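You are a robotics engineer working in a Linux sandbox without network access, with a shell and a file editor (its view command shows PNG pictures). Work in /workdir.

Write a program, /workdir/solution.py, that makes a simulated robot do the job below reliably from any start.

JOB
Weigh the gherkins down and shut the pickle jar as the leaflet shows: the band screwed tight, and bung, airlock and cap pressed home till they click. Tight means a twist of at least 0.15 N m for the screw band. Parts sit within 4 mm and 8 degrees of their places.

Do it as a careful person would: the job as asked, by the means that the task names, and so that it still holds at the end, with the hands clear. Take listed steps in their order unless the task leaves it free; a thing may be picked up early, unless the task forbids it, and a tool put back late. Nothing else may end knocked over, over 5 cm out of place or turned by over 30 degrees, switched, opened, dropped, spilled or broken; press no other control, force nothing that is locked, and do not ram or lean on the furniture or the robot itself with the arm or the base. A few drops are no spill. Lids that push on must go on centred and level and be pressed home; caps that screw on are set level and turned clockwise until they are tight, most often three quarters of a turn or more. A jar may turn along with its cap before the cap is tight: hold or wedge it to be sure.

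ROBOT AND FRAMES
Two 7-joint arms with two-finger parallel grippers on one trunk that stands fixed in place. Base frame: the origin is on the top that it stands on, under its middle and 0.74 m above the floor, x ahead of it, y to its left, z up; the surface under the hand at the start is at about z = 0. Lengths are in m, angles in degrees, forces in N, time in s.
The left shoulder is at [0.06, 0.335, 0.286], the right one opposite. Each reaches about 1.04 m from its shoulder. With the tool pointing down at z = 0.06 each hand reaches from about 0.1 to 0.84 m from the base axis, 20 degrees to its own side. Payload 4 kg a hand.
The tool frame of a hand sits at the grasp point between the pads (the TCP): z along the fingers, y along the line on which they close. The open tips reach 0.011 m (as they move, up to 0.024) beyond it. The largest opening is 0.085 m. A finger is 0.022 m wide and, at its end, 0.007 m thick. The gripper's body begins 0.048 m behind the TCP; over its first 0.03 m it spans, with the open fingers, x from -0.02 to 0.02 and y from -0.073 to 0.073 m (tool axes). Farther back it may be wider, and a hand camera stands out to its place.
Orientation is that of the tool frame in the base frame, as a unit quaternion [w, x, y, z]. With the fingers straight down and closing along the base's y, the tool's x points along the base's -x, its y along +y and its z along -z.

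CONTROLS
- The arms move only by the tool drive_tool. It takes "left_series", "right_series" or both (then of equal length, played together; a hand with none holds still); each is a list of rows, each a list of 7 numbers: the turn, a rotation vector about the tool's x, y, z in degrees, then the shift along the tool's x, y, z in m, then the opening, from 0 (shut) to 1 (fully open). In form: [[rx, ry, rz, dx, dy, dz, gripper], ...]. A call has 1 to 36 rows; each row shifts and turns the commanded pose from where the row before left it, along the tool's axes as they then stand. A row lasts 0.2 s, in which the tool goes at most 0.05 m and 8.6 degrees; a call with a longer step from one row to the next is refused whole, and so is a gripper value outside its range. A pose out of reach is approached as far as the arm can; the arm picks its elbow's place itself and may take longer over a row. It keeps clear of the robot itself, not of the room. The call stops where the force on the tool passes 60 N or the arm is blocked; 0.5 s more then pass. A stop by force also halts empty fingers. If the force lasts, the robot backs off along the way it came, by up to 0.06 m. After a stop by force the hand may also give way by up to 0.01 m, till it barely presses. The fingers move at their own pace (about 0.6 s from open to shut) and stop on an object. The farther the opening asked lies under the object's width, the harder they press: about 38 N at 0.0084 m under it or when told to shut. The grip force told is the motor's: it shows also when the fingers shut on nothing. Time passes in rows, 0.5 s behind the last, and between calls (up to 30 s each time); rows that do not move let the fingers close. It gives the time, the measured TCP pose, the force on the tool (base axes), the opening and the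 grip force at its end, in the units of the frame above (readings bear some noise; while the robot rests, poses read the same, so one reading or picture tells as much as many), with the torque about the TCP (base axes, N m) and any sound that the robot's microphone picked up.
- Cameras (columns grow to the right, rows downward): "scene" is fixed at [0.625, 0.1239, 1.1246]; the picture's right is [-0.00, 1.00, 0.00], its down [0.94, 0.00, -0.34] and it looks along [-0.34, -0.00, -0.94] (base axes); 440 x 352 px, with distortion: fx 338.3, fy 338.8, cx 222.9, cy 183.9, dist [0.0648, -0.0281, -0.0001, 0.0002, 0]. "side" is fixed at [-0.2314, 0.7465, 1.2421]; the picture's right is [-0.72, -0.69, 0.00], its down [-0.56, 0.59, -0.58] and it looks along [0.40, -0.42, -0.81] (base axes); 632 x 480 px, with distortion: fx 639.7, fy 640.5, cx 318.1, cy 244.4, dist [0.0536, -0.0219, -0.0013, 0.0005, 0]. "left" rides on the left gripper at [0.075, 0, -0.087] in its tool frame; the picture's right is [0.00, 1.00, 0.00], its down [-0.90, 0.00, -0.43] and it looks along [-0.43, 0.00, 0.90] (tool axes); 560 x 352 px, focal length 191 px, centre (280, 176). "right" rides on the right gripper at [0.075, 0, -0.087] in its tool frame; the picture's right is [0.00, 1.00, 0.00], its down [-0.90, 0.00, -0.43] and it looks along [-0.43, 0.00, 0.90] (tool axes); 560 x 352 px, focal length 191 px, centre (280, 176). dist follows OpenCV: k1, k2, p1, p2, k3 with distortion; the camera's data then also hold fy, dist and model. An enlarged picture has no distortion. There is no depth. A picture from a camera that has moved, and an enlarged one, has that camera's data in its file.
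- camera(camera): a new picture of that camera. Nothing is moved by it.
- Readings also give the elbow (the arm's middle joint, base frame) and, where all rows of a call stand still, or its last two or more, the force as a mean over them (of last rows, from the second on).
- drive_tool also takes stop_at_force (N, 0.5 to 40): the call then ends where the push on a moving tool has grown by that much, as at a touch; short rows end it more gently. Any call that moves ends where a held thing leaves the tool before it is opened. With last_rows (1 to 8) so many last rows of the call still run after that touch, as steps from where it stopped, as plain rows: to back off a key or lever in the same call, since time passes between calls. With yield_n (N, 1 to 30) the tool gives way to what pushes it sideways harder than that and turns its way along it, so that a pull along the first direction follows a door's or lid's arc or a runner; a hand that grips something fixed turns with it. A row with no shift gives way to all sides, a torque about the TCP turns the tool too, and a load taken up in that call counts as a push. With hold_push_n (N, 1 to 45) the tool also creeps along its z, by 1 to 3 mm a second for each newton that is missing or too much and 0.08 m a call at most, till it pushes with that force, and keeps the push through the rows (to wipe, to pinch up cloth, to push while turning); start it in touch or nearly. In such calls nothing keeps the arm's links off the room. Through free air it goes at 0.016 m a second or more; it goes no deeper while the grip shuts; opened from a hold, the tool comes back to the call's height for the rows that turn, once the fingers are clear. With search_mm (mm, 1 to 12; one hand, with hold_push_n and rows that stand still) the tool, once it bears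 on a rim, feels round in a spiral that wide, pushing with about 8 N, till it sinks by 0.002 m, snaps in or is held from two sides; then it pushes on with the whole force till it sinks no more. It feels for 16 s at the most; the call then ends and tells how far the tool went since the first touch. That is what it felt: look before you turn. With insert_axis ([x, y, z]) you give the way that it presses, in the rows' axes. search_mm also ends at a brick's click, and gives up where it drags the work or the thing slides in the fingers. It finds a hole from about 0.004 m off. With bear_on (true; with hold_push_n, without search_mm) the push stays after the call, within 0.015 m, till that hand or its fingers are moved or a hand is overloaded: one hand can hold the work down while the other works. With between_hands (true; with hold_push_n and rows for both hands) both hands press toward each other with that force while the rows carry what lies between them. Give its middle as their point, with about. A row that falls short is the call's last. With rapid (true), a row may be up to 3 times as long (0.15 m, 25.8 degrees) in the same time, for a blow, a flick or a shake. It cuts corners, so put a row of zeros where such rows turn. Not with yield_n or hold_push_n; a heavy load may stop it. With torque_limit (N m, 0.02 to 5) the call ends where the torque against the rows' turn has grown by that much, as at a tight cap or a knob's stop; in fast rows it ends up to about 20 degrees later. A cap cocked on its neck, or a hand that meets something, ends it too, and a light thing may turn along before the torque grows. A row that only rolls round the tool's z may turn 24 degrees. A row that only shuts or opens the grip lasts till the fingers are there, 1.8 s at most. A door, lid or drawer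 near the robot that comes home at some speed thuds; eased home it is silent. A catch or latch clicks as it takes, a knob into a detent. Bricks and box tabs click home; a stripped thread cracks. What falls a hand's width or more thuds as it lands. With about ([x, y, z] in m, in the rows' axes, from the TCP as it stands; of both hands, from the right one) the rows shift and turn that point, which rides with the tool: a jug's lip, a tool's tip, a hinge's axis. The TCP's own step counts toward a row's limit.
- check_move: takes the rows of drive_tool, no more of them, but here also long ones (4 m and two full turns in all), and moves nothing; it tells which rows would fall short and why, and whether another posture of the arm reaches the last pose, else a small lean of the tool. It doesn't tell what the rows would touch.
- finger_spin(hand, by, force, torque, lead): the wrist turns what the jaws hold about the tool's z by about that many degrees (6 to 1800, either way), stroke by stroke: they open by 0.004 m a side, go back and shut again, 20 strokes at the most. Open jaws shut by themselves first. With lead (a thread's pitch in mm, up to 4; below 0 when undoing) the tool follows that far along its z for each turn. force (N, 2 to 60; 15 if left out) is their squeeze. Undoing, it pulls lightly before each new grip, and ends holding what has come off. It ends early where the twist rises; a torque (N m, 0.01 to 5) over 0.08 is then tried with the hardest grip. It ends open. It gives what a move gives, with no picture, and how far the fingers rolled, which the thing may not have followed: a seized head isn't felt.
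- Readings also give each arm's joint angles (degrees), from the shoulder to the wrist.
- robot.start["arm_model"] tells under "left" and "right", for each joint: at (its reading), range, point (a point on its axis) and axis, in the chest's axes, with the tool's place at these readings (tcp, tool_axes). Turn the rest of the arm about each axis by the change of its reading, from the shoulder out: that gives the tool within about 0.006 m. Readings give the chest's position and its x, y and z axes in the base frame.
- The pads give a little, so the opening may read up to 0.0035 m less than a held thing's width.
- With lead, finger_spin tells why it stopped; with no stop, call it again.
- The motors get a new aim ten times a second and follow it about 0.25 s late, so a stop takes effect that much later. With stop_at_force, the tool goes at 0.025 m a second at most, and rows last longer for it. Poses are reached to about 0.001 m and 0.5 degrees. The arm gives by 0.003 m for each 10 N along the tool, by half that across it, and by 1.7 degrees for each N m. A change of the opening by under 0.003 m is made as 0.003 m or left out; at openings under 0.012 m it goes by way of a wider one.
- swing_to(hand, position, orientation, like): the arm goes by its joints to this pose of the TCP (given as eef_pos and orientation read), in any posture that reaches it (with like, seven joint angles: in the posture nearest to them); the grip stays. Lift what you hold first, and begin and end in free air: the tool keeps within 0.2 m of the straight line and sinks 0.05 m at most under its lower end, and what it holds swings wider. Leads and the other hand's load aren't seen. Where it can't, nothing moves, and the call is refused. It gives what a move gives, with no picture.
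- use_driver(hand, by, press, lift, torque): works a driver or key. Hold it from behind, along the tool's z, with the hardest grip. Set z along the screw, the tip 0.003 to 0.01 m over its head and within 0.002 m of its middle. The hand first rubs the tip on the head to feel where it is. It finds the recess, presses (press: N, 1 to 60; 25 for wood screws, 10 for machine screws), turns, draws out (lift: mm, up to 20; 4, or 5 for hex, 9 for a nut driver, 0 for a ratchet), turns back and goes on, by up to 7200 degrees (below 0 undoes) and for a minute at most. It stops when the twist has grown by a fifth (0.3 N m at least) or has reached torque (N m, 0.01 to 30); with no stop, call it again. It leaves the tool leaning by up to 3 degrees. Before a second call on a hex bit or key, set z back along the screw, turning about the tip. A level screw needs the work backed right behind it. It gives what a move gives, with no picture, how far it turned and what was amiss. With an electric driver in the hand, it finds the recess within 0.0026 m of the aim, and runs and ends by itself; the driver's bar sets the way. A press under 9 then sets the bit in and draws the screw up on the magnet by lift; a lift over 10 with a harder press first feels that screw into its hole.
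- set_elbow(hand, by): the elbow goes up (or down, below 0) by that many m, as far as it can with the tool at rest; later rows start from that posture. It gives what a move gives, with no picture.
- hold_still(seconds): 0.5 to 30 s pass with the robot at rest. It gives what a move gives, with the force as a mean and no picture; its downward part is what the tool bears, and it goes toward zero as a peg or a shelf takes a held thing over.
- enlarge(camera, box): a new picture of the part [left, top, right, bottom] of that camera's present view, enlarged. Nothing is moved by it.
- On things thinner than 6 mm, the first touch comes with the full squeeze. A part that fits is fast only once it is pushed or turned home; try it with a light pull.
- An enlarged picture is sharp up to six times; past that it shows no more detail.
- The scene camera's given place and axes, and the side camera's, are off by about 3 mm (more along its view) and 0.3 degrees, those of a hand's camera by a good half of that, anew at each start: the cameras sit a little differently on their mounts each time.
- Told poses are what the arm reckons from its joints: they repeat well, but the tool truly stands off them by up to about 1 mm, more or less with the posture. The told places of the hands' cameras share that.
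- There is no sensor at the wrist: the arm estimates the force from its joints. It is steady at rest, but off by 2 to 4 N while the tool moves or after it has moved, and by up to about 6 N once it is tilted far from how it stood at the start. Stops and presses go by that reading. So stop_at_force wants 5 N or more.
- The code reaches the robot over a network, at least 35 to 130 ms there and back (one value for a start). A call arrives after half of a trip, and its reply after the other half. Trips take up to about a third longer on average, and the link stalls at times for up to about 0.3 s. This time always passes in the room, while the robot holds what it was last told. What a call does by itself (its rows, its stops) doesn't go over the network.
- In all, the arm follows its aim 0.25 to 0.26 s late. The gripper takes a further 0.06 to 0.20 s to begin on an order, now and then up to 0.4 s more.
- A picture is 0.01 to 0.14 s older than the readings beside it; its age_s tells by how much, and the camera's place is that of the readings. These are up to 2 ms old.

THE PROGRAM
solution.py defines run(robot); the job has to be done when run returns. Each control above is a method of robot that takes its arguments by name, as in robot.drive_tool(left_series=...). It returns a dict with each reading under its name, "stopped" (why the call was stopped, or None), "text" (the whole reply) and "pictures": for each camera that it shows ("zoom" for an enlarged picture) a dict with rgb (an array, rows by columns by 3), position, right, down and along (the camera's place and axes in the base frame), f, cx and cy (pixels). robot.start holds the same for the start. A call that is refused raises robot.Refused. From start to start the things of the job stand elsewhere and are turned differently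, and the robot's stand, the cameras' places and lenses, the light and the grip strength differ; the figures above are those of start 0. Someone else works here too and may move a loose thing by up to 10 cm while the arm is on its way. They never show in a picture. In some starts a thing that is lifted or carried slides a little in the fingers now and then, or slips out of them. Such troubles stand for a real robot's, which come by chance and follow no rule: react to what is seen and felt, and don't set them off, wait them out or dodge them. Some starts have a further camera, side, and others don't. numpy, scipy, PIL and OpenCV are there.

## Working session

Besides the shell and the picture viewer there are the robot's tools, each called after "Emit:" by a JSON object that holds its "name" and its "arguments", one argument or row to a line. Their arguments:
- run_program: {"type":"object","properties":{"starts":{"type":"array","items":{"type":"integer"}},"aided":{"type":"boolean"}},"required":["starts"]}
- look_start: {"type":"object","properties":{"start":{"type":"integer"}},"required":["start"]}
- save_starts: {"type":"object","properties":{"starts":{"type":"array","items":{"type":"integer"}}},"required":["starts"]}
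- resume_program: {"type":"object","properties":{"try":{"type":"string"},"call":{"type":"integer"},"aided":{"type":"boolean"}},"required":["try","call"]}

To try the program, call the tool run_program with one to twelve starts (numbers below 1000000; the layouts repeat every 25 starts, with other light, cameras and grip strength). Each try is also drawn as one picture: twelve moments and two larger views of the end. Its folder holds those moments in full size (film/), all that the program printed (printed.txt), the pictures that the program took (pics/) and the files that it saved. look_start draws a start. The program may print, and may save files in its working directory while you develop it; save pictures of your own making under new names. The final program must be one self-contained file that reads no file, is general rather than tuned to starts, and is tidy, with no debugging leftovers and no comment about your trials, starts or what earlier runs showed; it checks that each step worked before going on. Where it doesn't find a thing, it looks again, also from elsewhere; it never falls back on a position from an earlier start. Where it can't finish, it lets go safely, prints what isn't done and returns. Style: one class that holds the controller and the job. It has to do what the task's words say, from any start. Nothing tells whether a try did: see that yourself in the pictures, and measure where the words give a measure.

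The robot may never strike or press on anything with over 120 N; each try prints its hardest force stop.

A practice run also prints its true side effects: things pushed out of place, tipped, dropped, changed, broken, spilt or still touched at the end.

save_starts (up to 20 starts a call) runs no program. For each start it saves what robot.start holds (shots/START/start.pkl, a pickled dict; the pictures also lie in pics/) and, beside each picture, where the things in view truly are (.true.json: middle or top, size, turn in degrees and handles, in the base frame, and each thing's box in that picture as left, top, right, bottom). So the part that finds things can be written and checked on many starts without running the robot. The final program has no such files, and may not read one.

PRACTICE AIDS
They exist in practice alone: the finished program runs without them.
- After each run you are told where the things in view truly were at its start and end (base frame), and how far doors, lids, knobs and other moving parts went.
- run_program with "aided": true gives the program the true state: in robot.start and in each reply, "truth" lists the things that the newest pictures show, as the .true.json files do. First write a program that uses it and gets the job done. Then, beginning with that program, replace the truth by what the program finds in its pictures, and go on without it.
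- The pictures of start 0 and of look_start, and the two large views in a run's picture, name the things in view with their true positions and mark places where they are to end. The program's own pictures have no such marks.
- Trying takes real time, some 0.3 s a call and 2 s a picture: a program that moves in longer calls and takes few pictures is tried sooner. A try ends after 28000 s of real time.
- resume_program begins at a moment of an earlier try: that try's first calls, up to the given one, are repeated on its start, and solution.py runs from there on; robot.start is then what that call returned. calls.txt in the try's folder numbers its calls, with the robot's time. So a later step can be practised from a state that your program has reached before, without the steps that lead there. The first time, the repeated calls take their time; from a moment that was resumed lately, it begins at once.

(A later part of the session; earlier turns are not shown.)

```bash
cd /workdir; sed -n 1,420p src/e_job.py
```

```text
# ---------------------------------------------------------------- the job

class PickleJarJob:
    """Finds the parts with the hand cameras and fits them to the jar one by one, checking each."""

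    def __init__(self, robot):
        self.robot = robot
        self.readings = dict(robot.start)
        self.opening = dict.fromkeys(HANDS, FULL_OPENING)
        self.camera_error = dict.fromkeys(HANDS, np.eye(4))
        self.clicks = 0
        self.loose = {}      # poses of the things on the table
        self.built = {}      # poses of the jar and of the parts on it
        self.held = None     # hand, name and pose in the tool frame of the part being carried
        self.done = []
        self.gherkins = 0.0

    # ------------------------------------------------------------ moving

    def call(self, control, **arguments):
        reply = getattr(self.robot, control)(**arguments)
        self.readings.update(reply)
        heard = [row for row in reply["text"].splitlines() if row.startswith("heard")]
        self.clicks += sum(row.count("snap") + row.count("click") for row in heard)
        return reply

    def tool(self, hand):
        pose = shift(*self.readings[hand + "_eef_pos"])
        pose[:3, :3] = Rotation.from_quat(np.roll(self.readings[hand + "_orientation"], -1)).as_matrix()
        return pose

    def joints(self, hand):
        return np.array(self.readings[hand + "_joint angles"]) * JOINT_SIGNS[hand]

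    def force(self, hand):
        return np.array(self.readings[hand + "_wrist_force"])

    def drive(self, hand, steps, **options):
        """Runs steps, each a shift and a rotation vector in the tool's axes; tells whether all of them ran."""
        rows = [[*np.roll(step, 3).tolist(), min(self.opening[hand] / FULL_OPENING, 1.0)] for step in steps]
        return not any(self.call("drive_tool", **{hand + "_series": rows[first:first + 36]}, **options)["stopped"]
                       for first in range(0, len(rows), 36))

    def move(self, hand, goal, pace=0.02, **options):
        poses = [self.tool(hand), *line(self.tool(hand), goal, pace)]
        return self.drive(hand, [between(a, b) for a, b in zip(poses, poses[1:])], **options)

    def grip(self, hand, opening):
        self.opening[hand] = float(opening)
        self.drive(hand, [np.zeros(6)])

    def settle(self, hand, goal):
        """Goes to a pose nearby and corrects what the arm has left over."""
        for _ in range(4):
            free = self.move(hand, goal, 0.004, stop_at_force=10)
            left = between(self.tool(hand), goal)
            if not free or (apart(self.tool(hand), goal) < 0.25 * MM and np.linalg.norm(left[3:]) < 0.4):
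                break

    def feel(self, hand, goal, force=6):
        """Goes gently toward a pose until there or until something stays in the way; gives the way left."""
        left = np.inf
        for _ in range(6):
            before = left
            free = self.move(hand, goal, 0.002, stop_at_force=force)
            left = np.linalg.norm(between(self.tool(hand), goal)[:3])
            if free or before - left < 0.5 * MM:
                break
        return left

    def swing(self, hand, joints, splits=2):
        tool = arm_frames(hand, joints)[2]
        turn = np.roll(Rotation.from_matrix(tool[:3, :3]).as_quat(), 1)
        try:
            reply = self.call("swing_to", hand=hand, position=tool[:3, 3].tolist(), orientation=turn.tolist(),
                              like=(joints * JOINT_SIGNS[hand]).tolist())
        except self.robot.Refused:
            if not splits:
                raise
            self.swing(hand, (self.joints(hand) + joints) / 2, splits - 1)
            self.swing(hand, joints, splits - 1)
            return
        if reply["stopped"]:
            raise RuntimeError(f"the {hand} arm was stopped on its way")

    # ------------------------------------------------------------ keeping clear

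    def clearance(self, hand, opening=None, ignore=None, loaded=True, fingers=True):
        """A function that gives, for postures of an arm, the narrowest gap to anything around."""
        carried = hand_balls(self.opening[hand] if opening is None else opening)
        near_table = np.arange(len(carried)) < PAD_BALLS
        if not fingers:
            keep = carried[:, 2] < -0.025
            carried, near_table = carried[keep], near_table[keep]
        if loaded and self.held and self.held.hand == hand:
            load = apply(self.held.pose, CLOUDS[kind_of(self.held.name)][::2])
            carried = np.vstack([carried, np.c_[load, np.full(len(load), 0.002)]])
            near_table = np.r_[near_table, np.ones(len(load), bool)]
        things = {**self.loose, **self.built}
        points = np.vstack([[0, 0, -1]] + [apply(pose, CLOUDS[kind_of(name)])
                                           for name, pose in things.items() if name != ignore])
        tree = cKDTree(points)
        other, other_radii = arm_balls(OTHER[hand], self.joints(OTHER[hand]), hand_balls(FULL_OPENING)[PAD_BALLS - 1:])
        walls = []
        if "leaflet" in things:
            facing = heading(things["leaflet"][:, 1])
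            normals = rot(2, [facing, 90 * round(facing / 90)])[:, :3, 0]
            walls += [(normal, normal @ things["leaflet"][:3, 3] + 0.125) for normal in normals]
            walls += [(normal, max(least, (points @ normal).max() + 0.04))
                      for normal, least in zip(np.array([[1, 0, 0], [0, 1, 0], [0, -1, 0]]), (1.0, 0.6, 0.6))]

        def gaps(joints):
            centres, radii = arm_balls(hand, joints, carried)
            x, y, z = np.moveaxis(centres, -1, 0)

            def column(axis, radius, top):
                beside, above = np.hypot(x - axis[0], y - axis[1]) - radius, z - top
                return np.hypot(np.maximum(beside, 0), np.maximum(above, 0))

            on_hand = np.arange(len(radii)) < len(carried)
            gap = np.min([
                z + 0.012 * np.r_[near_table, np.zeros(len(radii) - len(carried))],
                tree.query(centres, distance_upper_bound=0.12)[0] - 0.001,
                column((0, 0), 0.056, 0.11), column((np.minimum(0.025 - 0.25 * z, 0), 0), 0.035, 2.0),
                column(SHOULDER[OTHER[hand]], 0.07, 0.36), np.where(on_hand, column(SHOULDER[hand], 0.05, 0.34), 1),
                (np.linalg.norm(centres[:, :, None] - other[0], axis=3) - other_radii).min(2) - 0.03,
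                *(limit - centres @ normal for normal, limit in walls)], 0)
            return (gap - radii).min(1)

        return gaps

    def route(self, hand, goal):
        """Postures that lead to a goal posture with room to spare; a list of one with a straight way if that is free."""
        gaps = self.clearance(hand)
        nodes = [self.joints(hand), goal, *detours(hand, self.joints(hand)), *detours(hand, goal)]
        ends = arm_frames(hand, nodes[:2])[2][:, :3, 3]
        end_gaps = gaps(np.array(nodes[:2]))

        def passable(joints):
            distance = np.linalg.norm(arm_frames(hand, joints)[2][:, None, :3, 3] - ends, axis=2)
            return (gaps(joints) >= np.minimum((end_gaps - 0.002 + 0.12 * distance).min(1), 0.03)).all()

        def span(a, b):
            return np.abs((nodes[a] - nodes[b]) * [1, 1, 1, 1, 0.5, 0.5, 0.2]).max()

        queue, reached = [(0.0, 0.0, [0])], set()
        while queue:
            _, length, way = heapq.heappop(queue)
            if way[-1] in reached:
                continue
            if len(way) > 1:
                leg = np.linspace(nodes[way[-2]], nodes[way[-1]], int(span(*way[-2:]) / 1.2) + 3)
                if not passable(leg):
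                    continue
            if way[-1] == 1:
                return [nodes[node] for node in way[1:]]
            reached.add(way[-1])
            for node in set(range(len(nodes))) - reached:
                longer = length + span(way[-1], node) + 15
                heapq.heappush(queue, (longer + span(node, 1) + 15 * (node != 1), longer, way + [node]))
        return None

    def reach(self, hand, joints):
        """Takes an arm to a posture by a free route; tells whether there was one."""
        way = self.route(hand, joints)
        for posture in way or []:
            self.swing(hand, posture)
        return way is not None

    def park(self, hand):
        if np.abs(self.joints(hand) - PARKED)[:6].max() > 3:
            wrist = np.clip(self.joints(hand)[6], -90, 90)
            if not self.reach(hand, np.r_[PARKED[:6], wrist]):
                raise RuntimeError(f"the {hand} arm has no free way back")

    def travel(self, hand, goal):
        """Parks the other arm and takes the tool to a pose; tells whether there was a free route."""
        self.park(OTHER[hand])
        return self.reach(hand, arm_joints(hand, goal))

    def easiest(self, hand, tools, costs=0.0, gap=0.004, **options):
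        """Indices of the sequences of tool poses that an arm can follow clear of things, and their costs, best first."""
        costs = costs + strain(hand, tools).max(1) + 0.01 * np.abs(
            arm_joints(hand, tools[:, 0]) - self.joints(hand)).max(1)
        joints = arm_joints(hand, tools)
        costs[np.abs(np.diff(joints, axis=1)).max((1, 2), initial=0) > 60] = np.inf
        able = np.flatnonzero(costs < np.inf)
        if len(able):
            gaps = self.clearance(hand, **options)(joints[able].reshape(-1, 7)).reshape(len(able), -1).min(1)
            costs[able] += 400 * np.maximum(gap + 0.012 - gaps, 0)
            able = able[gaps > gap]
        able = able[np.argsort(costs[able])]
        return able, costs[able]

    # ------------------------------------------------------------ looking

    def own_model(self, hand):
        """What may hide things from a hand's camera: the robot itself."""
        model = POST + hand_model(self.tool(hand), self.readings[hand + "_opening"])
        return model + [link for side in HANDS for link in arm_model(side, self.joints(side))]

    def load_model(self, hand):
        if not self.held or self.held.hand != hand:
            return []
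        squash = np.eye(4)
        if self.held.name == "bung":
            squash[1, 1] = np.clip(self.readings[hand + "_opening"] / self.held.width + 0.02, 0.3, 1)
        return [(SHAPES[kind_of(self.held.name)], self.tool(hand) @ squash @ self.held.pose)]

    def enlarge(self, hand, box):
        picture = self.call("enlarge", camera=hand, box=[int(round(edge)) for edge in box])["pictures"]["zoom"]
        return make_view(picture, self.camera_error[hand])

    def hand_camera(self, hand):
        return SimpleNamespace(pose=self.tool(hand) @ CAMERA_MOUNT, lens=HAND_LENS, size=HAND_PICTURE)

    def zoom(self, hand, points, margin):
        """A still, enlarged view of some points and a margin around them, without the robot."""
        self.call("hold_still", seconds=0.5)
        pixels = project(self.hand_camera(hand), points[:, None] + margin * np.r_[np.eye(3), -np.eye(3)])
        whole = np.array(HAND_PICTURE)
        low, high = np.clip(pixels.min((0, 1)), 0, whole), np.clip(pixels.max((0, 1)), 0, whole)
        half = whole * np.clip(((high - low) / whole).max(), 0.17, 1) / 2
        middle = np.clip((low + high) / 2, half, whole - half)
        return without(self.enlarge(hand, [*(middle - half), *(middle + half)]), self.own_model(hand), 1)

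    def wide_views(self, hand):
        self.call("hold_still", seconds=0.5)
        return [without(self.enlarge(hand, box), self.own_model(hand), 1)
                for box in ([0, 8, 300, 197], [260, 8, 560, 197])]

    def calibrate(self, hand):
        """Finds how a camera sits on its mount from the open pads; tells whether they were seen well."""
        self.camera_error[hand] = np.eye(4)
        view = self.enlarge(hand, [172, 172, 388, 308])
        motion, support = fit([view], [(OPEN_PADS, self.tool(hand))], view.pose, (2, 2, 2, 0.08, 0.08, 0.08))
        if support > 0.6:
            self.camera_error[hand] = np.linalg.inv(motion @ view.pose) @ view.pose
        return support > 0.6

    def survey_views(self, stations, calibrating=False):
        views = []
        for hand in HANDS:
            uncalibrated = calibrating
            for x, y, z, forward in stations:
                camera = shift(x, y * np.sign(SHOULDER[hand][1]), z) @ rot(1, -forward) @ rot(2, 180) @ TOOL_DOWN
                if self.travel(hand, camera @ shift(*-CAMERA_MOUNT[:3, 3])):
                    if uncalibrated:
                        self.call("hold_still", seconds=0.5)
                        uncalibrated = not self.calibrate(hand)
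                    views += self.wide_views(hand)
        return views

    def look_at(self, hand, target, radius, tools, distances, slant_cost=0.15):
        """Takes a camera, turned as in one of these tool poses, to where it sees a level circle best."""
        camera = self.hand_camera(hand)
        hiding = hand_model(self.tool(hand), self.readings[hand + "_opening"]) + self.load_model(hand)
        clear = cv2.erode(1 - cover(camera, hiding), np.ones((9, 9)), borderValue=0)
        aims = np.array([(u, v, 1) for u in range(130, 431, 30) for v in range(40, 221, 20)])
        aims = aims @ np.linalg.inv(HAND_LENS).T
        aims = (np.multiply.outer(distances, aims / np.linalg.norm(aims, axis=1, keepdims=True))).reshape(-1, 3)
        poses, costs = [], []
        for tool in tools:
            axes = (tool @ CAMERA_MOUNT)[:3, :3]
            seen = (aims[:, None] + (circle(target, radius) - target[:3, 3]) @ axes) @ HAND_LENS.T
            share = sample(clear, seen[..., :2] / np.maximum(seen[..., 2:], 0.01)).mean(1)
            rays = aims @ axes.T
            lengths = np.linalg.norm(rays, axis=1)
            cost = 40 * (1 - share) + slant_cost * np.degrees(np.arccos(-rays[:, 2] / lengths)) + 60 * lengths
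            for best in np.argsort(cost)[:max(300 // len(tools), 6)]:
                pose = tool.copy()
                pose[:3, 3] = target[:3, 3] - rays[best] - tool[:3, :3] @ CAMERA_MOUNT[:3, 3]
                poses.append(pose)
                costs.append(cost[best])
        self.park(OTHER[hand])
        order, _ = self.easiest(hand, np.array(poses)[:, None], np.array(costs), gap=0.015)
        return any(self.travel(hand, poses[index]) for index in order[:5])

    def known_model(self, *but):
        return [(BODIES[kind_of(name)], pose) for name, pose in {**self.loose, **self.built}.items() if name not in but]

    def candidates(self, views, name, middle=(0.5, 0.0), half=(0.56, 0.64), pitch=0.002):
        """Places on the table where these views may show a thing, best first, as (score, pose)."""
        kind = kind_of(name)
        lying_on = {"seal": "cross"}.get(kind)
        views = [without(view, self.known_model(name, lying_on)) for view in views]
        found = [place for rest in RESTS[kind] for place in spot(views, kind, rest, middle, half, pitch)]
        before_wall = np.linalg.inv(self.loose["leaflet"])[1]
        return sorted((place for place in found if before_wall @ place[1][:, 3] < 0.09), key=lambda place: -place[0])

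    def survey(self):
        """Looks over the table, from more places if need be, until everything is found."""
        views = []
        for stations in SURVEYS:
            views += self.survey_views(stations, calibrating=not views)
            self.loose, self.built = {}, {}
            score, leaflet = spot_leaflet(views)
            missing = ["leaflet"]
            if score > 0.35:
                self.loose["leaflet"] = leaflet
                missing = []
                for name in SEARCH_ORDER:
                    found = self.candidates(views, name)
                    if found and found[0][0] > LEAST_SCORE[kind_of(name)]:
                        (self.built if name == "jar" else self.loose)[name] = found[0][1]
                    else:
                        missing.append(name)
            if not missing:
                return
        if {"leaflet", "jar"} & set(missing):
            raise RuntimeError(f"the {missing[0]} was not found")

    def search(self, name, wrong):
        """Looks for a lost part near its last place, then all over the table, leaving out places known to be wrong."""
        last = self.loose.pop(name, None)
        views = []
        for stations in (None, *SURVEYS):
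            if stations:
                views += self.survey_views(stations)
            elif last is not None:
                views += self.views_around(last)
            for score, pose in self.candidates(views, name):
                if score > LEAST_SCORE[kind_of(name)] and all(apart(pose, place) > 0.015 for place in wrong):
                    self.loose[name] = pose
                    return
        raise RuntimeError(f"the {name} was not found")

    def views_around(self, pose):
        """Wide views of a place, from the hand that is nearest."""
        tools = [spin @ rot(1, tilt) @ TOOL_DOWN for spin in spins(12) for tilt in (0, -20, -40)]
        for hand in sorted(HANDS, key=lambda side: np.linalg.norm(SHOULDER[side] - pose[:3, 3])):
            self.park(OTHER[hand])
            self.grip(hand, FULL_OPENING)
            if self.look_at(hand, shift(*pose[:3, 3]), 0.13, tools, (0.34, 0.42)):
                return self.wide_views(hand)
        return []

    def refine(self, view, kind, pose, doubt):
        """A thing's pose fitted to a view, and the share of its edges that were found."""
        view = heightened(view) if kind in ("jar", "cup") else view
        motion, support = fit([view], [(SHAPES[kind], pose)], shift(*apply(pose, MIDDLES[kind])), doubt)
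        return motion @ pose, support

    def measure(self, hand, name):
        """Takes a close look at a loose part and corrects its pose; tells whether it is there."""
        kind, pose = kind_of(name), self.loose[name]
        middle = apply(pose, MIDDLES[kind])
        view = self.zoom(hand, apply(pose, SHAPES[kind].corners), 0.022)
        rests = (4, 4, 4, 5, 5, 0) if kind == "seal" else (4, 4, 0.5, 0.3, 0.3, 7 * (kind in ("weight", "band", "cup")))
        fits = [self.refine(view, kind, pose, rests)]
        if fits[0][1] < 0.75:
            guesses = [guess for _, guess in self.candidates([view], name, middle, (0.1, 0.1), 0.001)[:2]]
            guesses += [swivel(middle, 180) @ pose] * (kind == "cup")
            fits += [self.refine(view, kind, guess, rests) for guess in guesses]
        pose, support = max(fits, key=lambda result: result[1])
        if support > LEAST_SUPPORT:
            self.loose[name] = pose
        return support > LEAST_SUPPORT

    def measure_hold(self):
        """Checks that the part is still in the hand, and corrects for how it has slid."""
        hand, kind = self.held.hand, kind_of(self.held.name)
        view = self.zoom(hand, apply(self.tool(hand) @ self.held.pose, SHAPES[kind].corners), 0.01)
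        view = heightened(view) if kind == "cup" else view
        tool = self.tool(hand)
        if self.readings[hand + "_opening"] < 0.4 * self.held.width:
            return False
        fits = [fit([view], self.load_model(hand), tool @ shift(z=0.015), doubt)
                for doubt in ((1, 0.4, 0.4, 0.4, 0.6, 0.7), (5, 0.4, 5, 0.6, 8, 1))]
        motion, support = fits[int(fits[1][1] > fits[0][1] + 0.06)]
        if support > 0.3:
            self.held.pose = np.linalg.inv(tool) @ motion @ tool @ self.held.pose
        return support > 0.3

    def landmarks(self):
        """The parts by which the jar's place is best seen now, and the circle that takes them in."""
        if "lid" in self.built:
            names = [name for name in ("band", "lid", "bung") if name in self.built]
        else:
            names = list(self.built)
        return names, shift(*self.built["jar"][:2, 3], 0.18 if "lid" in names else 0.172)

    def sight(self, view, doubt):
        """Corrects the place of the jar, with all that is on it; tells whether it was seen."""
        names, top = self.landmarks()
        model = {name: (SHAPES[kind_of(name)], self.built[name]) for name in names}
        motion, support = fit([heightened(view) if "jar" in names else view], list(model.values()), top, doubt)
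        if support < LEAST_SUPPORT:
            return False
        self.built = {name: motion @ pose for name, pose in self.built.items()}
        if "band" in names:
            name = names[-1]
            around = without(view, [(SHAPES["band"], self.built["band"])])
            pose, support = self.refine(around, name, self.built[name], (1.2, 1.2, 0, 0, 0, 0))
            if support > LEAST_SUPPORT:
                self.built[name] = pose
        self.built = {name: shift(z=-motion[2, 3]) @ pose for name, pose in self.built.items()}
        return True

    def sight_jar(self, hand, tool):
        """Looks at the jar past the hand, turned as it will be there, and follows the jar if it has been moved."""
        for distances in ((0.17, 0.2, 0.24, 0.28), (0.3, 0.34), (0.22, 0.26), (0.36, 0.42)):
            names, top = self.landmarks()
            if not self.look_at(hand, top, 0.06, [tool], distances):
                continue
            view = without(self.zoom(hand, circle(top, 0.066), 0.012), self.load_model(hand))
            if self.sight(view, (3, 3, 0.5, 0, 0, 3 * ("band" in names))):
                if len(self.built) == 1:
                    self.gherkins = gherkin_heading(view, self.built["jar"])
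                return
            kind = next(name for name in ("band", "lid", "seal", "grid", "jar") if name in self.built)
            views = [without(view, self.load_model(hand)) for view in self.wide_views(hand)]
            score, pose = spot(views, kind, RESTS[kind][0], top[:2, 3], (0.2, 0.2), 0.002, self.built[kind][2, 3])[0]
            if score > LEAST_SCORE[kind]:
                turn = heading(pose[:, 0]) - heading(self.built[kind][:, 0]) if kind == "band" else 0
                motion = shift(*pose[:2, 3]) @ rot(2, wrap(turn, 180)) @ shift(*-self.built[kind][:2, 3])
                self.built = {name: motion @ pose for name, pose in self.built.items()}
        raise RuntimeError("the jar could not be made out")
```

```bash
cd /workdir; sed -n 421,900p src/e_job.py
```

```text
    # ------------------------------------------------------------ taking and setting down

    def seats(self, name):
        """The poses in which a part is home on the jar."""
        seat = SEATS[kind_of(name)]
        centre = shift(*self.built[seat.on][:2, 3], seat.home)
        if kind_of(name) != "weight":
            return centre @ spins()
        sides = centre @ rot(2, self.gherkins) @ spins(2) @ shift(x=0.001)
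        taken = [pose for other, pose in self.built.items() if kind_of(other) == "weight"]
        return np.array([side for side in sides if all(side[:, 0] @ pose[:, 0] < 0 for pose in taken)])

    def seat_choices(self, hand, name, hold, width):
        """The seats that a hand can set a part in, with their costs, best first."""
        seat = SEATS[kind_of(name)]
        tools = self.seats(name) @ np.linalg.inv(hold)
        tools = np.stack([shift(z=up) @ tools for up in (0, seat.entry - seat.home + 0.03)], 1)
        costs = np.maximum(12 - joint_room(arm_joints(hand, tools)).min(1), 0) * 2
        return self.easiest(hand, tools, costs, opening=width + 0.01, loaded=False, fingers=False)

    def grasp_choices(self, name, pose):
        """The ways to take a part that lies in this pose, as (cost, hand, grasp), best first."""
        grasps = GRASPS[kind_of(name)]
        tools = pose @ grasps.tool
        tools = np.stack([tools, tools @ shift(z=-0.025), tools @ shift(z=-STAND_OFF), shift(z=0.03) @ tools], 1)
        choices = []
        for hand in HANDS:
            for width in np.unique(grasps.width):
                costs = np.where(grasps.width == width, grasps.cost, np.inf)
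                able, costs = self.easiest(hand, tools, costs, gap=0.001, opening=width + 0.014, ignore=name,
                                           fingers=pose[2, 3] < 0.1)
                choices += [(cost, hand, grasp) for grasp, cost in zip(able, costs)]
        return sorted(choices)

    def plan(self, name, choices):
        """Of these ways to take a part, the best that also lets it be fitted, as (cost, hand, grasp)."""
        grasps = GRASPS[kind_of(name)]
        plans = []
        for cost, hand, grasp in [choice for choice in choices if grasps.fits[choice[2]]][:60]:
            if len(plans) >= 12 or (plans and cost > min(plans)[0]):
                break
            _, costs = self.seat_choices(hand, name, np.linalg.inv(grasps.tool[grasp]), grasps.width[grasp])
            plans += [(cost + costs[0], hand, grasp)] if len(costs) else []
        return min(plans, default=None)

    def pick(self, name):
        """Takes a loose part after a close look; tells whether the grasp lets it be fitted."""
        grasps, wrong, seen, barred = GRASPS[kind_of(name)], [], False, []
        for _ in range(12):
            if name not in self.loose:
                self.search(name, wrong)
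            choices = [choice for choice in self.grasp_choices(name, self.loose[name]) if choice[1:] not in barred]
            if not choices:
                raise RuntimeError(f"the {name} cannot be reached")
            plan = self.plan(name, choices)
            _, hand, grasp = plan or choices[0]
            goal = self.loose[name] @ grasps.tool[grasp]
            offset = between(self.tool(hand), goal @ shift(z=-STAND_OFF))
            near = seen and np.linalg.norm(offset[:3]) < 0.04 and np.linalg.norm(offset[3:]) < 35
            self.grip(hand, grasps.width[grasp] + 0.014 if near else FULL_OPENING)
            if not self.travel(hand, goal @ shift(z=-STAND_OFF)):
                barred.append((hand, grasp))
            elif not near:
                seen = self.measure(hand, name)
                if not seen:
                    wrong.append(self.loose[name])
                    self.search(name, wrong)
            elif self.take(hand, name, goal, grasps.width[grasp]):
                return plan is not None
            else:
                seen = False
        raise RuntimeError(f"the {name} could not be picked up")

    def close_on(self, hand, goal, width, soft=False):
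        """Goes down to a grasp and shuts the fingers; backs out and says so unless they hold what was meant."""
        self.move(hand, goal @ shift(z=-0.03), stop_at_force=8)
        if self.feel(hand, goal) < 0.0025:
            self.grip(hand, 0)
            if (0.4 * width if soft else width - 0.0045) < self.readings[hand + "_opening"] < width + 0.003:
                return True
            self.grip(hand, width + 0.014)
        self.move(hand, goal @ shift(z=-STAND_OFF))
        return False

    def take(self, hand, name, goal, width):
        """Grasps a loose part and lifts it; tells whether it has come along."""
        if not self.close_on(hand, goal, width, soft=name == "bung"):
            return False
        lay = self.loose.pop(name)
        missed = between(self.tool(hand), goal) * [1, 0, 1, 0, 1, 0]
        self.held = SimpleNamespace(hand=hand, name=name, width=width, pose=screw(missed) @ np.linalg.inv(goal) @ lay)
        self.move(hand, shift(z=0.03) @ self.tool(hand), 0.01)
        if self.measure_hold():
            return True
        self.feel(hand, goal)
        self.let_go(0.014)
        self.loose[name] = lay
        return False

    def let_go(self, room):
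        """Opens the hand a little and backs it out; gives the pose in which the part was left."""
        hand, kind = self.held.hand, kind_of(self.held.name)
        pose = self.tool(hand) @ self.held.pose
        self.grip(hand, self.held.width + (0.02 if kind == "cup" else room))
        self.held = None
        away = self.tool(hand) @ shift(z=-0.05) if kind == "cup" else shift(z=0.05) @ self.tool(hand)
        self.move(hand, away, 0.01)
        return pose

    def put_aside(self, for_regrasp):
        """Lays the part on a free spot of the table; for a regrasp, on one from which it can be fitted."""
        hand, name, kind = self.held.hand, self.held.name, kind_of(self.held.name)
        spots = np.vstack([circle(shift(*self.built["jar"][:2, 3]), radius) for radius in (0.17, 0.21, 0.25, 0.29)])
        others = cKDTree(np.vstack([apply(pose, CLOUDS[kind_of(other)])[:, :2]
                                    for other, pose in {**self.loose, **self.built}.items()]))
        room = others.query(spots[:, :2])[0] - RADII[kind]
        poses = np.array([shift(*place) @ spin @ RESTS[kind][0][0] for place in spots for spin in spins(12)])
        costs = np.repeat(np.where((room > 0.005) & (spots[:, 0] > 0.14), 300 * np.maximum(0.04 - room, 0), np.inf), 12)
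        tools = poses @ np.linalg.inv(self.held.pose)
        order, _ = self.easiest(hand, np.stack([tools, shift(z=0.05) @ tools], 1), costs, gap=0.001,
                                opening=self.held.width + 0.014)
        plans = [self.plan(name, self.grasp_choices(name, poses[index])) if for_regrasp else (0,)
                 for index in order[:80:4]]
        for _, index in sorted((plan[0], index) for plan, index in zip(plans, order[::4]) if plan):
            if self.travel(hand, shift(z=0.05) @ tools[index]):
                if self.measure_hold():
                    self.feel(hand, shift(z=-0.002) @ poses[index] @ np.linalg.inv(self.held.pose))
                self.let_go(0.014)
                self.loose[name] = poses[index]
                return
        raise RuntimeError(f"there is no free place for the {name}")

    # ------------------------------------------------------------ fitting

    def lower(self, name):
        """Sets the held part into its seat; tells whether it is still in the hand and has gone in."""
        hand, seat = self.held.hand, SEATS[kind_of(name)]
        for aside in ((0, 0), (0, 0), (1, 0), (-0.5, 0.9), (-0.5, -0.9)):
            order, _ = self.seat_choices(hand, name, self.held.pose, self.held.width)
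            if not len(order):
                return False

            def tool_at(height):
                offset = shift(aside[0] * MM, aside[1] * MM, height - seat.home)
                return offset @ self.seats(name)[order[0]] @ np.linalg.inv(self.held.pose)

            self.sight_jar(hand, tool_at(seat.entry))
            if not self.travel(hand, tool_at(seat.entry + 0.025)) or not self.measure_hold():
                return False
            self.move(hand, tool_at(seat.entry + 0.012), stop_at_force=10)
            self.settle(hand, tool_at(seat.entry + 0.005))
            self.feel(hand, tool_at(seat.home - 0.002))
            if (self.tool(hand) @ self.held.pose)[2, 3] < seat.landed:
                return True
            self.move(hand, tool_at(seat.entry + 0.025), 0.01)
            if not self.measure_hold():
                return False
        return False

    def inspect(self, hand, name, expected):
        """Looks at a part that was left on the jar; gives its pose, or None if it is not there."""
        kind = kind_of(name)
        self.grip(hand, FULL_OPENING)
        centre = shift(*expected[:2, 3], max(expected[2, 3], 0.172))
        tools = [self.tool(hand)] if lean(self.tool(hand)) > 145 else spins(12) @ TOOL_DOWN
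        for distances in ((0.16, 0.19, 0.22), (0.26, 0.3)):
            if self.look_at(hand, centre, 0.066, tools, distances):
                view = self.zoom(hand, circle(centre, 0.066), 0.01)
                if kind not in ("lid", "band"):
                    self.sight(without(view, [(SHAPES[kind], expected)]), (1, 1, 0.5, 0, 0, 1 * ("band" in self.built)))
                pose, support = self.refine(view, kind, expected, (2, 2, 2, 2, 2, 3 * (kind in ("weight", "band"))))
                if support > LEAST_SUPPORT:
                    return pose
            tools = spins(12) @ TOOL_DOWN
        return None

    def sits(self, name, pose):
        """Whether a part in this pose is level and as deep and as central in its seat as it has to be."""
        seat = SEATS[kind_of(name)]
        seats = self.seats(name)
        nearest = seats[np.argmax(seats[:, :, 0] @ pose[:, 0])]
        turned = abs(wrap(heading(pose[:, 0]) - heading(nearest[:, 0]))) if kind_of(name) == "weight" else 0
        return apart(pose, nearest) < 0.003 and lean(pose) < 4 and turned < 5 and pose[2, 3] < seat.home + 0.003

    def ease_off(self, hand):
        """Takes up the arm's give after a push along the tool."""
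        push = max(-self.force(hand) @ self.tool(hand)[:3, 2], 0)
        self.drive(hand, [[0, 0, -0.2 * MM * push, 0, 0, 0]] * 2)

    def press(self, hand, name):
        """Presses a push fit with the finger tips, and turns it a little while it will not click; tells if it did."""
        face, opening, height, width = PUSH_FITS[name]
        seats = self.seats(name)
        tools = seats @ shift(z=face) @ TOOL_DOWN @ shift(z=-tip_reach(opening))
        order, _ = self.easiest(hand, np.stack([shift(z=0.02) @ tools, tools, tools @ rot(2, 30)], 1),
                                opening=opening, fingers=False)
        if not len(order) or not self.travel(hand, shift(z=0.025) @ tools[order[0]]):
            return False
        goal, clicks = tools[order[0]], self.clicks
        for attempt in range(13):
            if attempt:
                self.grip(hand, width + 0.014)
                if not self.close_on(hand, seats[order[0]] @ pinch(shift(z=height), width, 0), width, name == "bung"):
                    break
                self.move(hand, self.tool(hand) @ rot(2, 30))
                self.grip(hand, width + 0.012)
                self.move(hand, shift(z=0.025) @ goal)
            self.grip(hand, opening)
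            self.move(hand, shift(z=0.014) @ goal, stop_at_force=8)
            on_top = 0.0005 < self.feel(hand, shift(z=-0.004) @ goal) < 0.014
            for push in (22, 36):
                if on_top and (push < 30 or self.clicks == clicks):
                    self.drive(hand, np.zeros((8, 6)), hold_push_n=push)
            self.ease_off(hand)
            self.move(hand, shift(z=0.025) @ goal, 0.01)
            if self.clicks > clicks or not on_top:
                break
        return self.clicks > clicks

    def fit_part(self, name):
        """Picks a part up, sets it in its seat and checks it, starting over as often as makes sense."""
        kind = kind_of(name)
        for _ in range(7):
            if not self.pick(name):
                self.put_aside(for_regrasp=True)
                continue
            hand, clicks = self.held.hand, self.clicks
            if not self.lower(name):
                if self.measure_hold():
                    self.put_aside(for_regrasp=True)
                else:
                    self.loose[name] = shift(*self.let_go(0.014)[:2, 3])
                    self.search(name, [])
                continue
            left = self.let_go(0.005 if kind in ("weight", "seal", "float") else 0.012)
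            expected = shift(*left[:2, 3], SEATS[kind].home) @ rot(2, heading(left[:, 0]))
            clicked = kind not in PUSH_FITS or self.clicks > clicks or self.press(hand, name)
            pose = self.inspect(hand, name, expected)
            if pose is None:
                self.loose[name] = shift(*expected[:2, 3])
                self.search(name, [])
            elif clicked and self.sits(name, pose):
                self.built[name] = shift(*pose[:2, 3], SEATS[kind].home) @ rot(2, heading(pose[:, 0]))
                return
            else:
                self.loose[name] = pose
        raise RuntimeError(f"the {name} would not go into its place")

    def plan_stroke(self):
        """The hand, the grasp on a lug and the angle of the longest clockwise stroke of the band."""
        grasps = [spin @ pinch(shift(0.062, 0, 0.03) @ flip, 0.012, 0) for spin in spins(2) for flip in spins(2)]
        strokes = []
        for hand in HANDS:
            gaps = self.clearance(hand, opening=0.03, fingers=False)
            for grasp in grasps:
                tools = self.built["band"] @ rot(2, -np.arange(-10, 240, 10)) @ grasp
                joints = arm_joints(hand, tools)
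                able = (joint_room(joints) > 3) & (gaps(joints) > 0.01)
                able &= joint_room(arm_joints(hand, shift(z=STAND_OFF) @ tools)) > 0
                able[1:] &= np.abs(np.diff(joints, axis=0)).max(1) < 60
                angle = 10 * np.argmin(np.r_[able, False]) - 20
                moving = np.abs(self.joints(hand) - PARKED)[:6].max() > 3
                strokes.append((angle + 100 * moving * (angle > 60), angle, hand, grasp))
        return max(strokes, key=lambda stroke: stroke[0])[1:]

    def twist(self, hand, most, lightly):
        """Turns the held band clockwise along its thread; gives the angle and whether it became tight.

        Unless lightly, the hand bears down on the band, which holds the jar fast on the table.
        """
        centre, start = self.built["band"][:3, 3], self.tool(hand)
        bearing = {} if lightly else {"hold_push_n": 30}

        def torque():
            arm = self.tool(hand)[:3, 3] - centre
            return np.cross(arm, self.force(hand))[2] + self.readings[hand + "_wrist_torque"][2]

        self.drive(hand, np.zeros((8 if bearing else 1, 6)), **bearing)
        running, turned, high = [torque() + 0.25], 0, 0
        while (turned < most or high) and high < 2:
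            angle = 2 if high else 8
            sink = BAND_LEAD * angle / 720 * lightly
            step = between(start, shift(z=-sink) @ swivel(centre, -angle / 2) @ start)
            free = self.drive(hand, [step, step], **bearing)
            turned += angle
            high = high + 1 if not free or torque() - np.median(running[-5:]) > TIGHT_TWIST else 0
            running += [] if high else [torque()]
        self.ease_off(hand)
        if high:
            self.move(hand, swivel(centre, 1.5) @ self.tool(hand))
        return (heading(start[:, 1]) - heading(self.tool(hand)[:, 1]) + 20) % 360 - 20, high > 0

    def tighten(self):
        """Screws the band down stroke by stroke until the twist rises, and checks that it has sunk."""
        turned = 0
        for _ in range(14):
            most, hand, grasp = self.plan_stroke()
            if most < 20 or not self.travel(hand, shift(z=0.05) @ self.built["band"] @ grasp):
                break
            self.grip(hand, 0.026)
            tight = False
            if self.close_on(hand, self.built["band"] @ grasp, 0.012):
                lightly = turned < 80
                angle, tight = self.twist(hand, min(most, 120) if lightly else most, lightly)
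                turned += angle
                self.built["band"] = shift(z=-BAND_LEAD * angle / 360) @ self.built["band"] @ rot(2, -angle)
                self.grip(hand, 0.024)
                self.move(hand, shift(z=0.05) @ self.tool(hand), 0.01)
            pose = self.inspect(hand, "band", self.built["band"])
            if pose is None:
                self.sight_jar(hand, self.tool(hand))
                continue
            drift = shift(*(pose - self.built["band"])[:2, 3])
            self.built = {name: drift @ place for name, place in self.built.items()}
            self.built["band"] = shift(*pose[:3, 3]) @ rot(2, heading(pose[:, 0]))
            if tight and not lightly and pose[2, 3] < BAND_DOWN and lean(pose) < 3:
                return
        raise RuntimeError("the band could not be screwed tight")

    # ------------------------------------------------------------ the whole job

    def work(self):
        for hand in HANDS:
            self.swing(hand, PARKED)
            self.grip(hand, FULL_OPENING)
        self.survey()
        for name in STEPS:
            self.fit_part(name)
            if name == "band":
                self.tighten()
            self.done.append(name)

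    def clear_away(self):
        """Lays down what is still held and takes both hands out of the way."""
        if self.held:
            self.put_aside(for_regrasp=False)
        for hand in HANDS:
            self.park(hand)

    def run(self):
        for task in (self.work, self.clear_away):
            try:
                task()
            except (RuntimeError, self.robot.Refused) as trouble:
                print("Stopped:", trouble)
        left = [name for name in STEPS if name not in self.done]
        print("Not done: " + ", ".join(left) if left else "The gherkins are weighed down and the jar is shut.")


def run(robot):
    PickleJarJob(robot).run()
```

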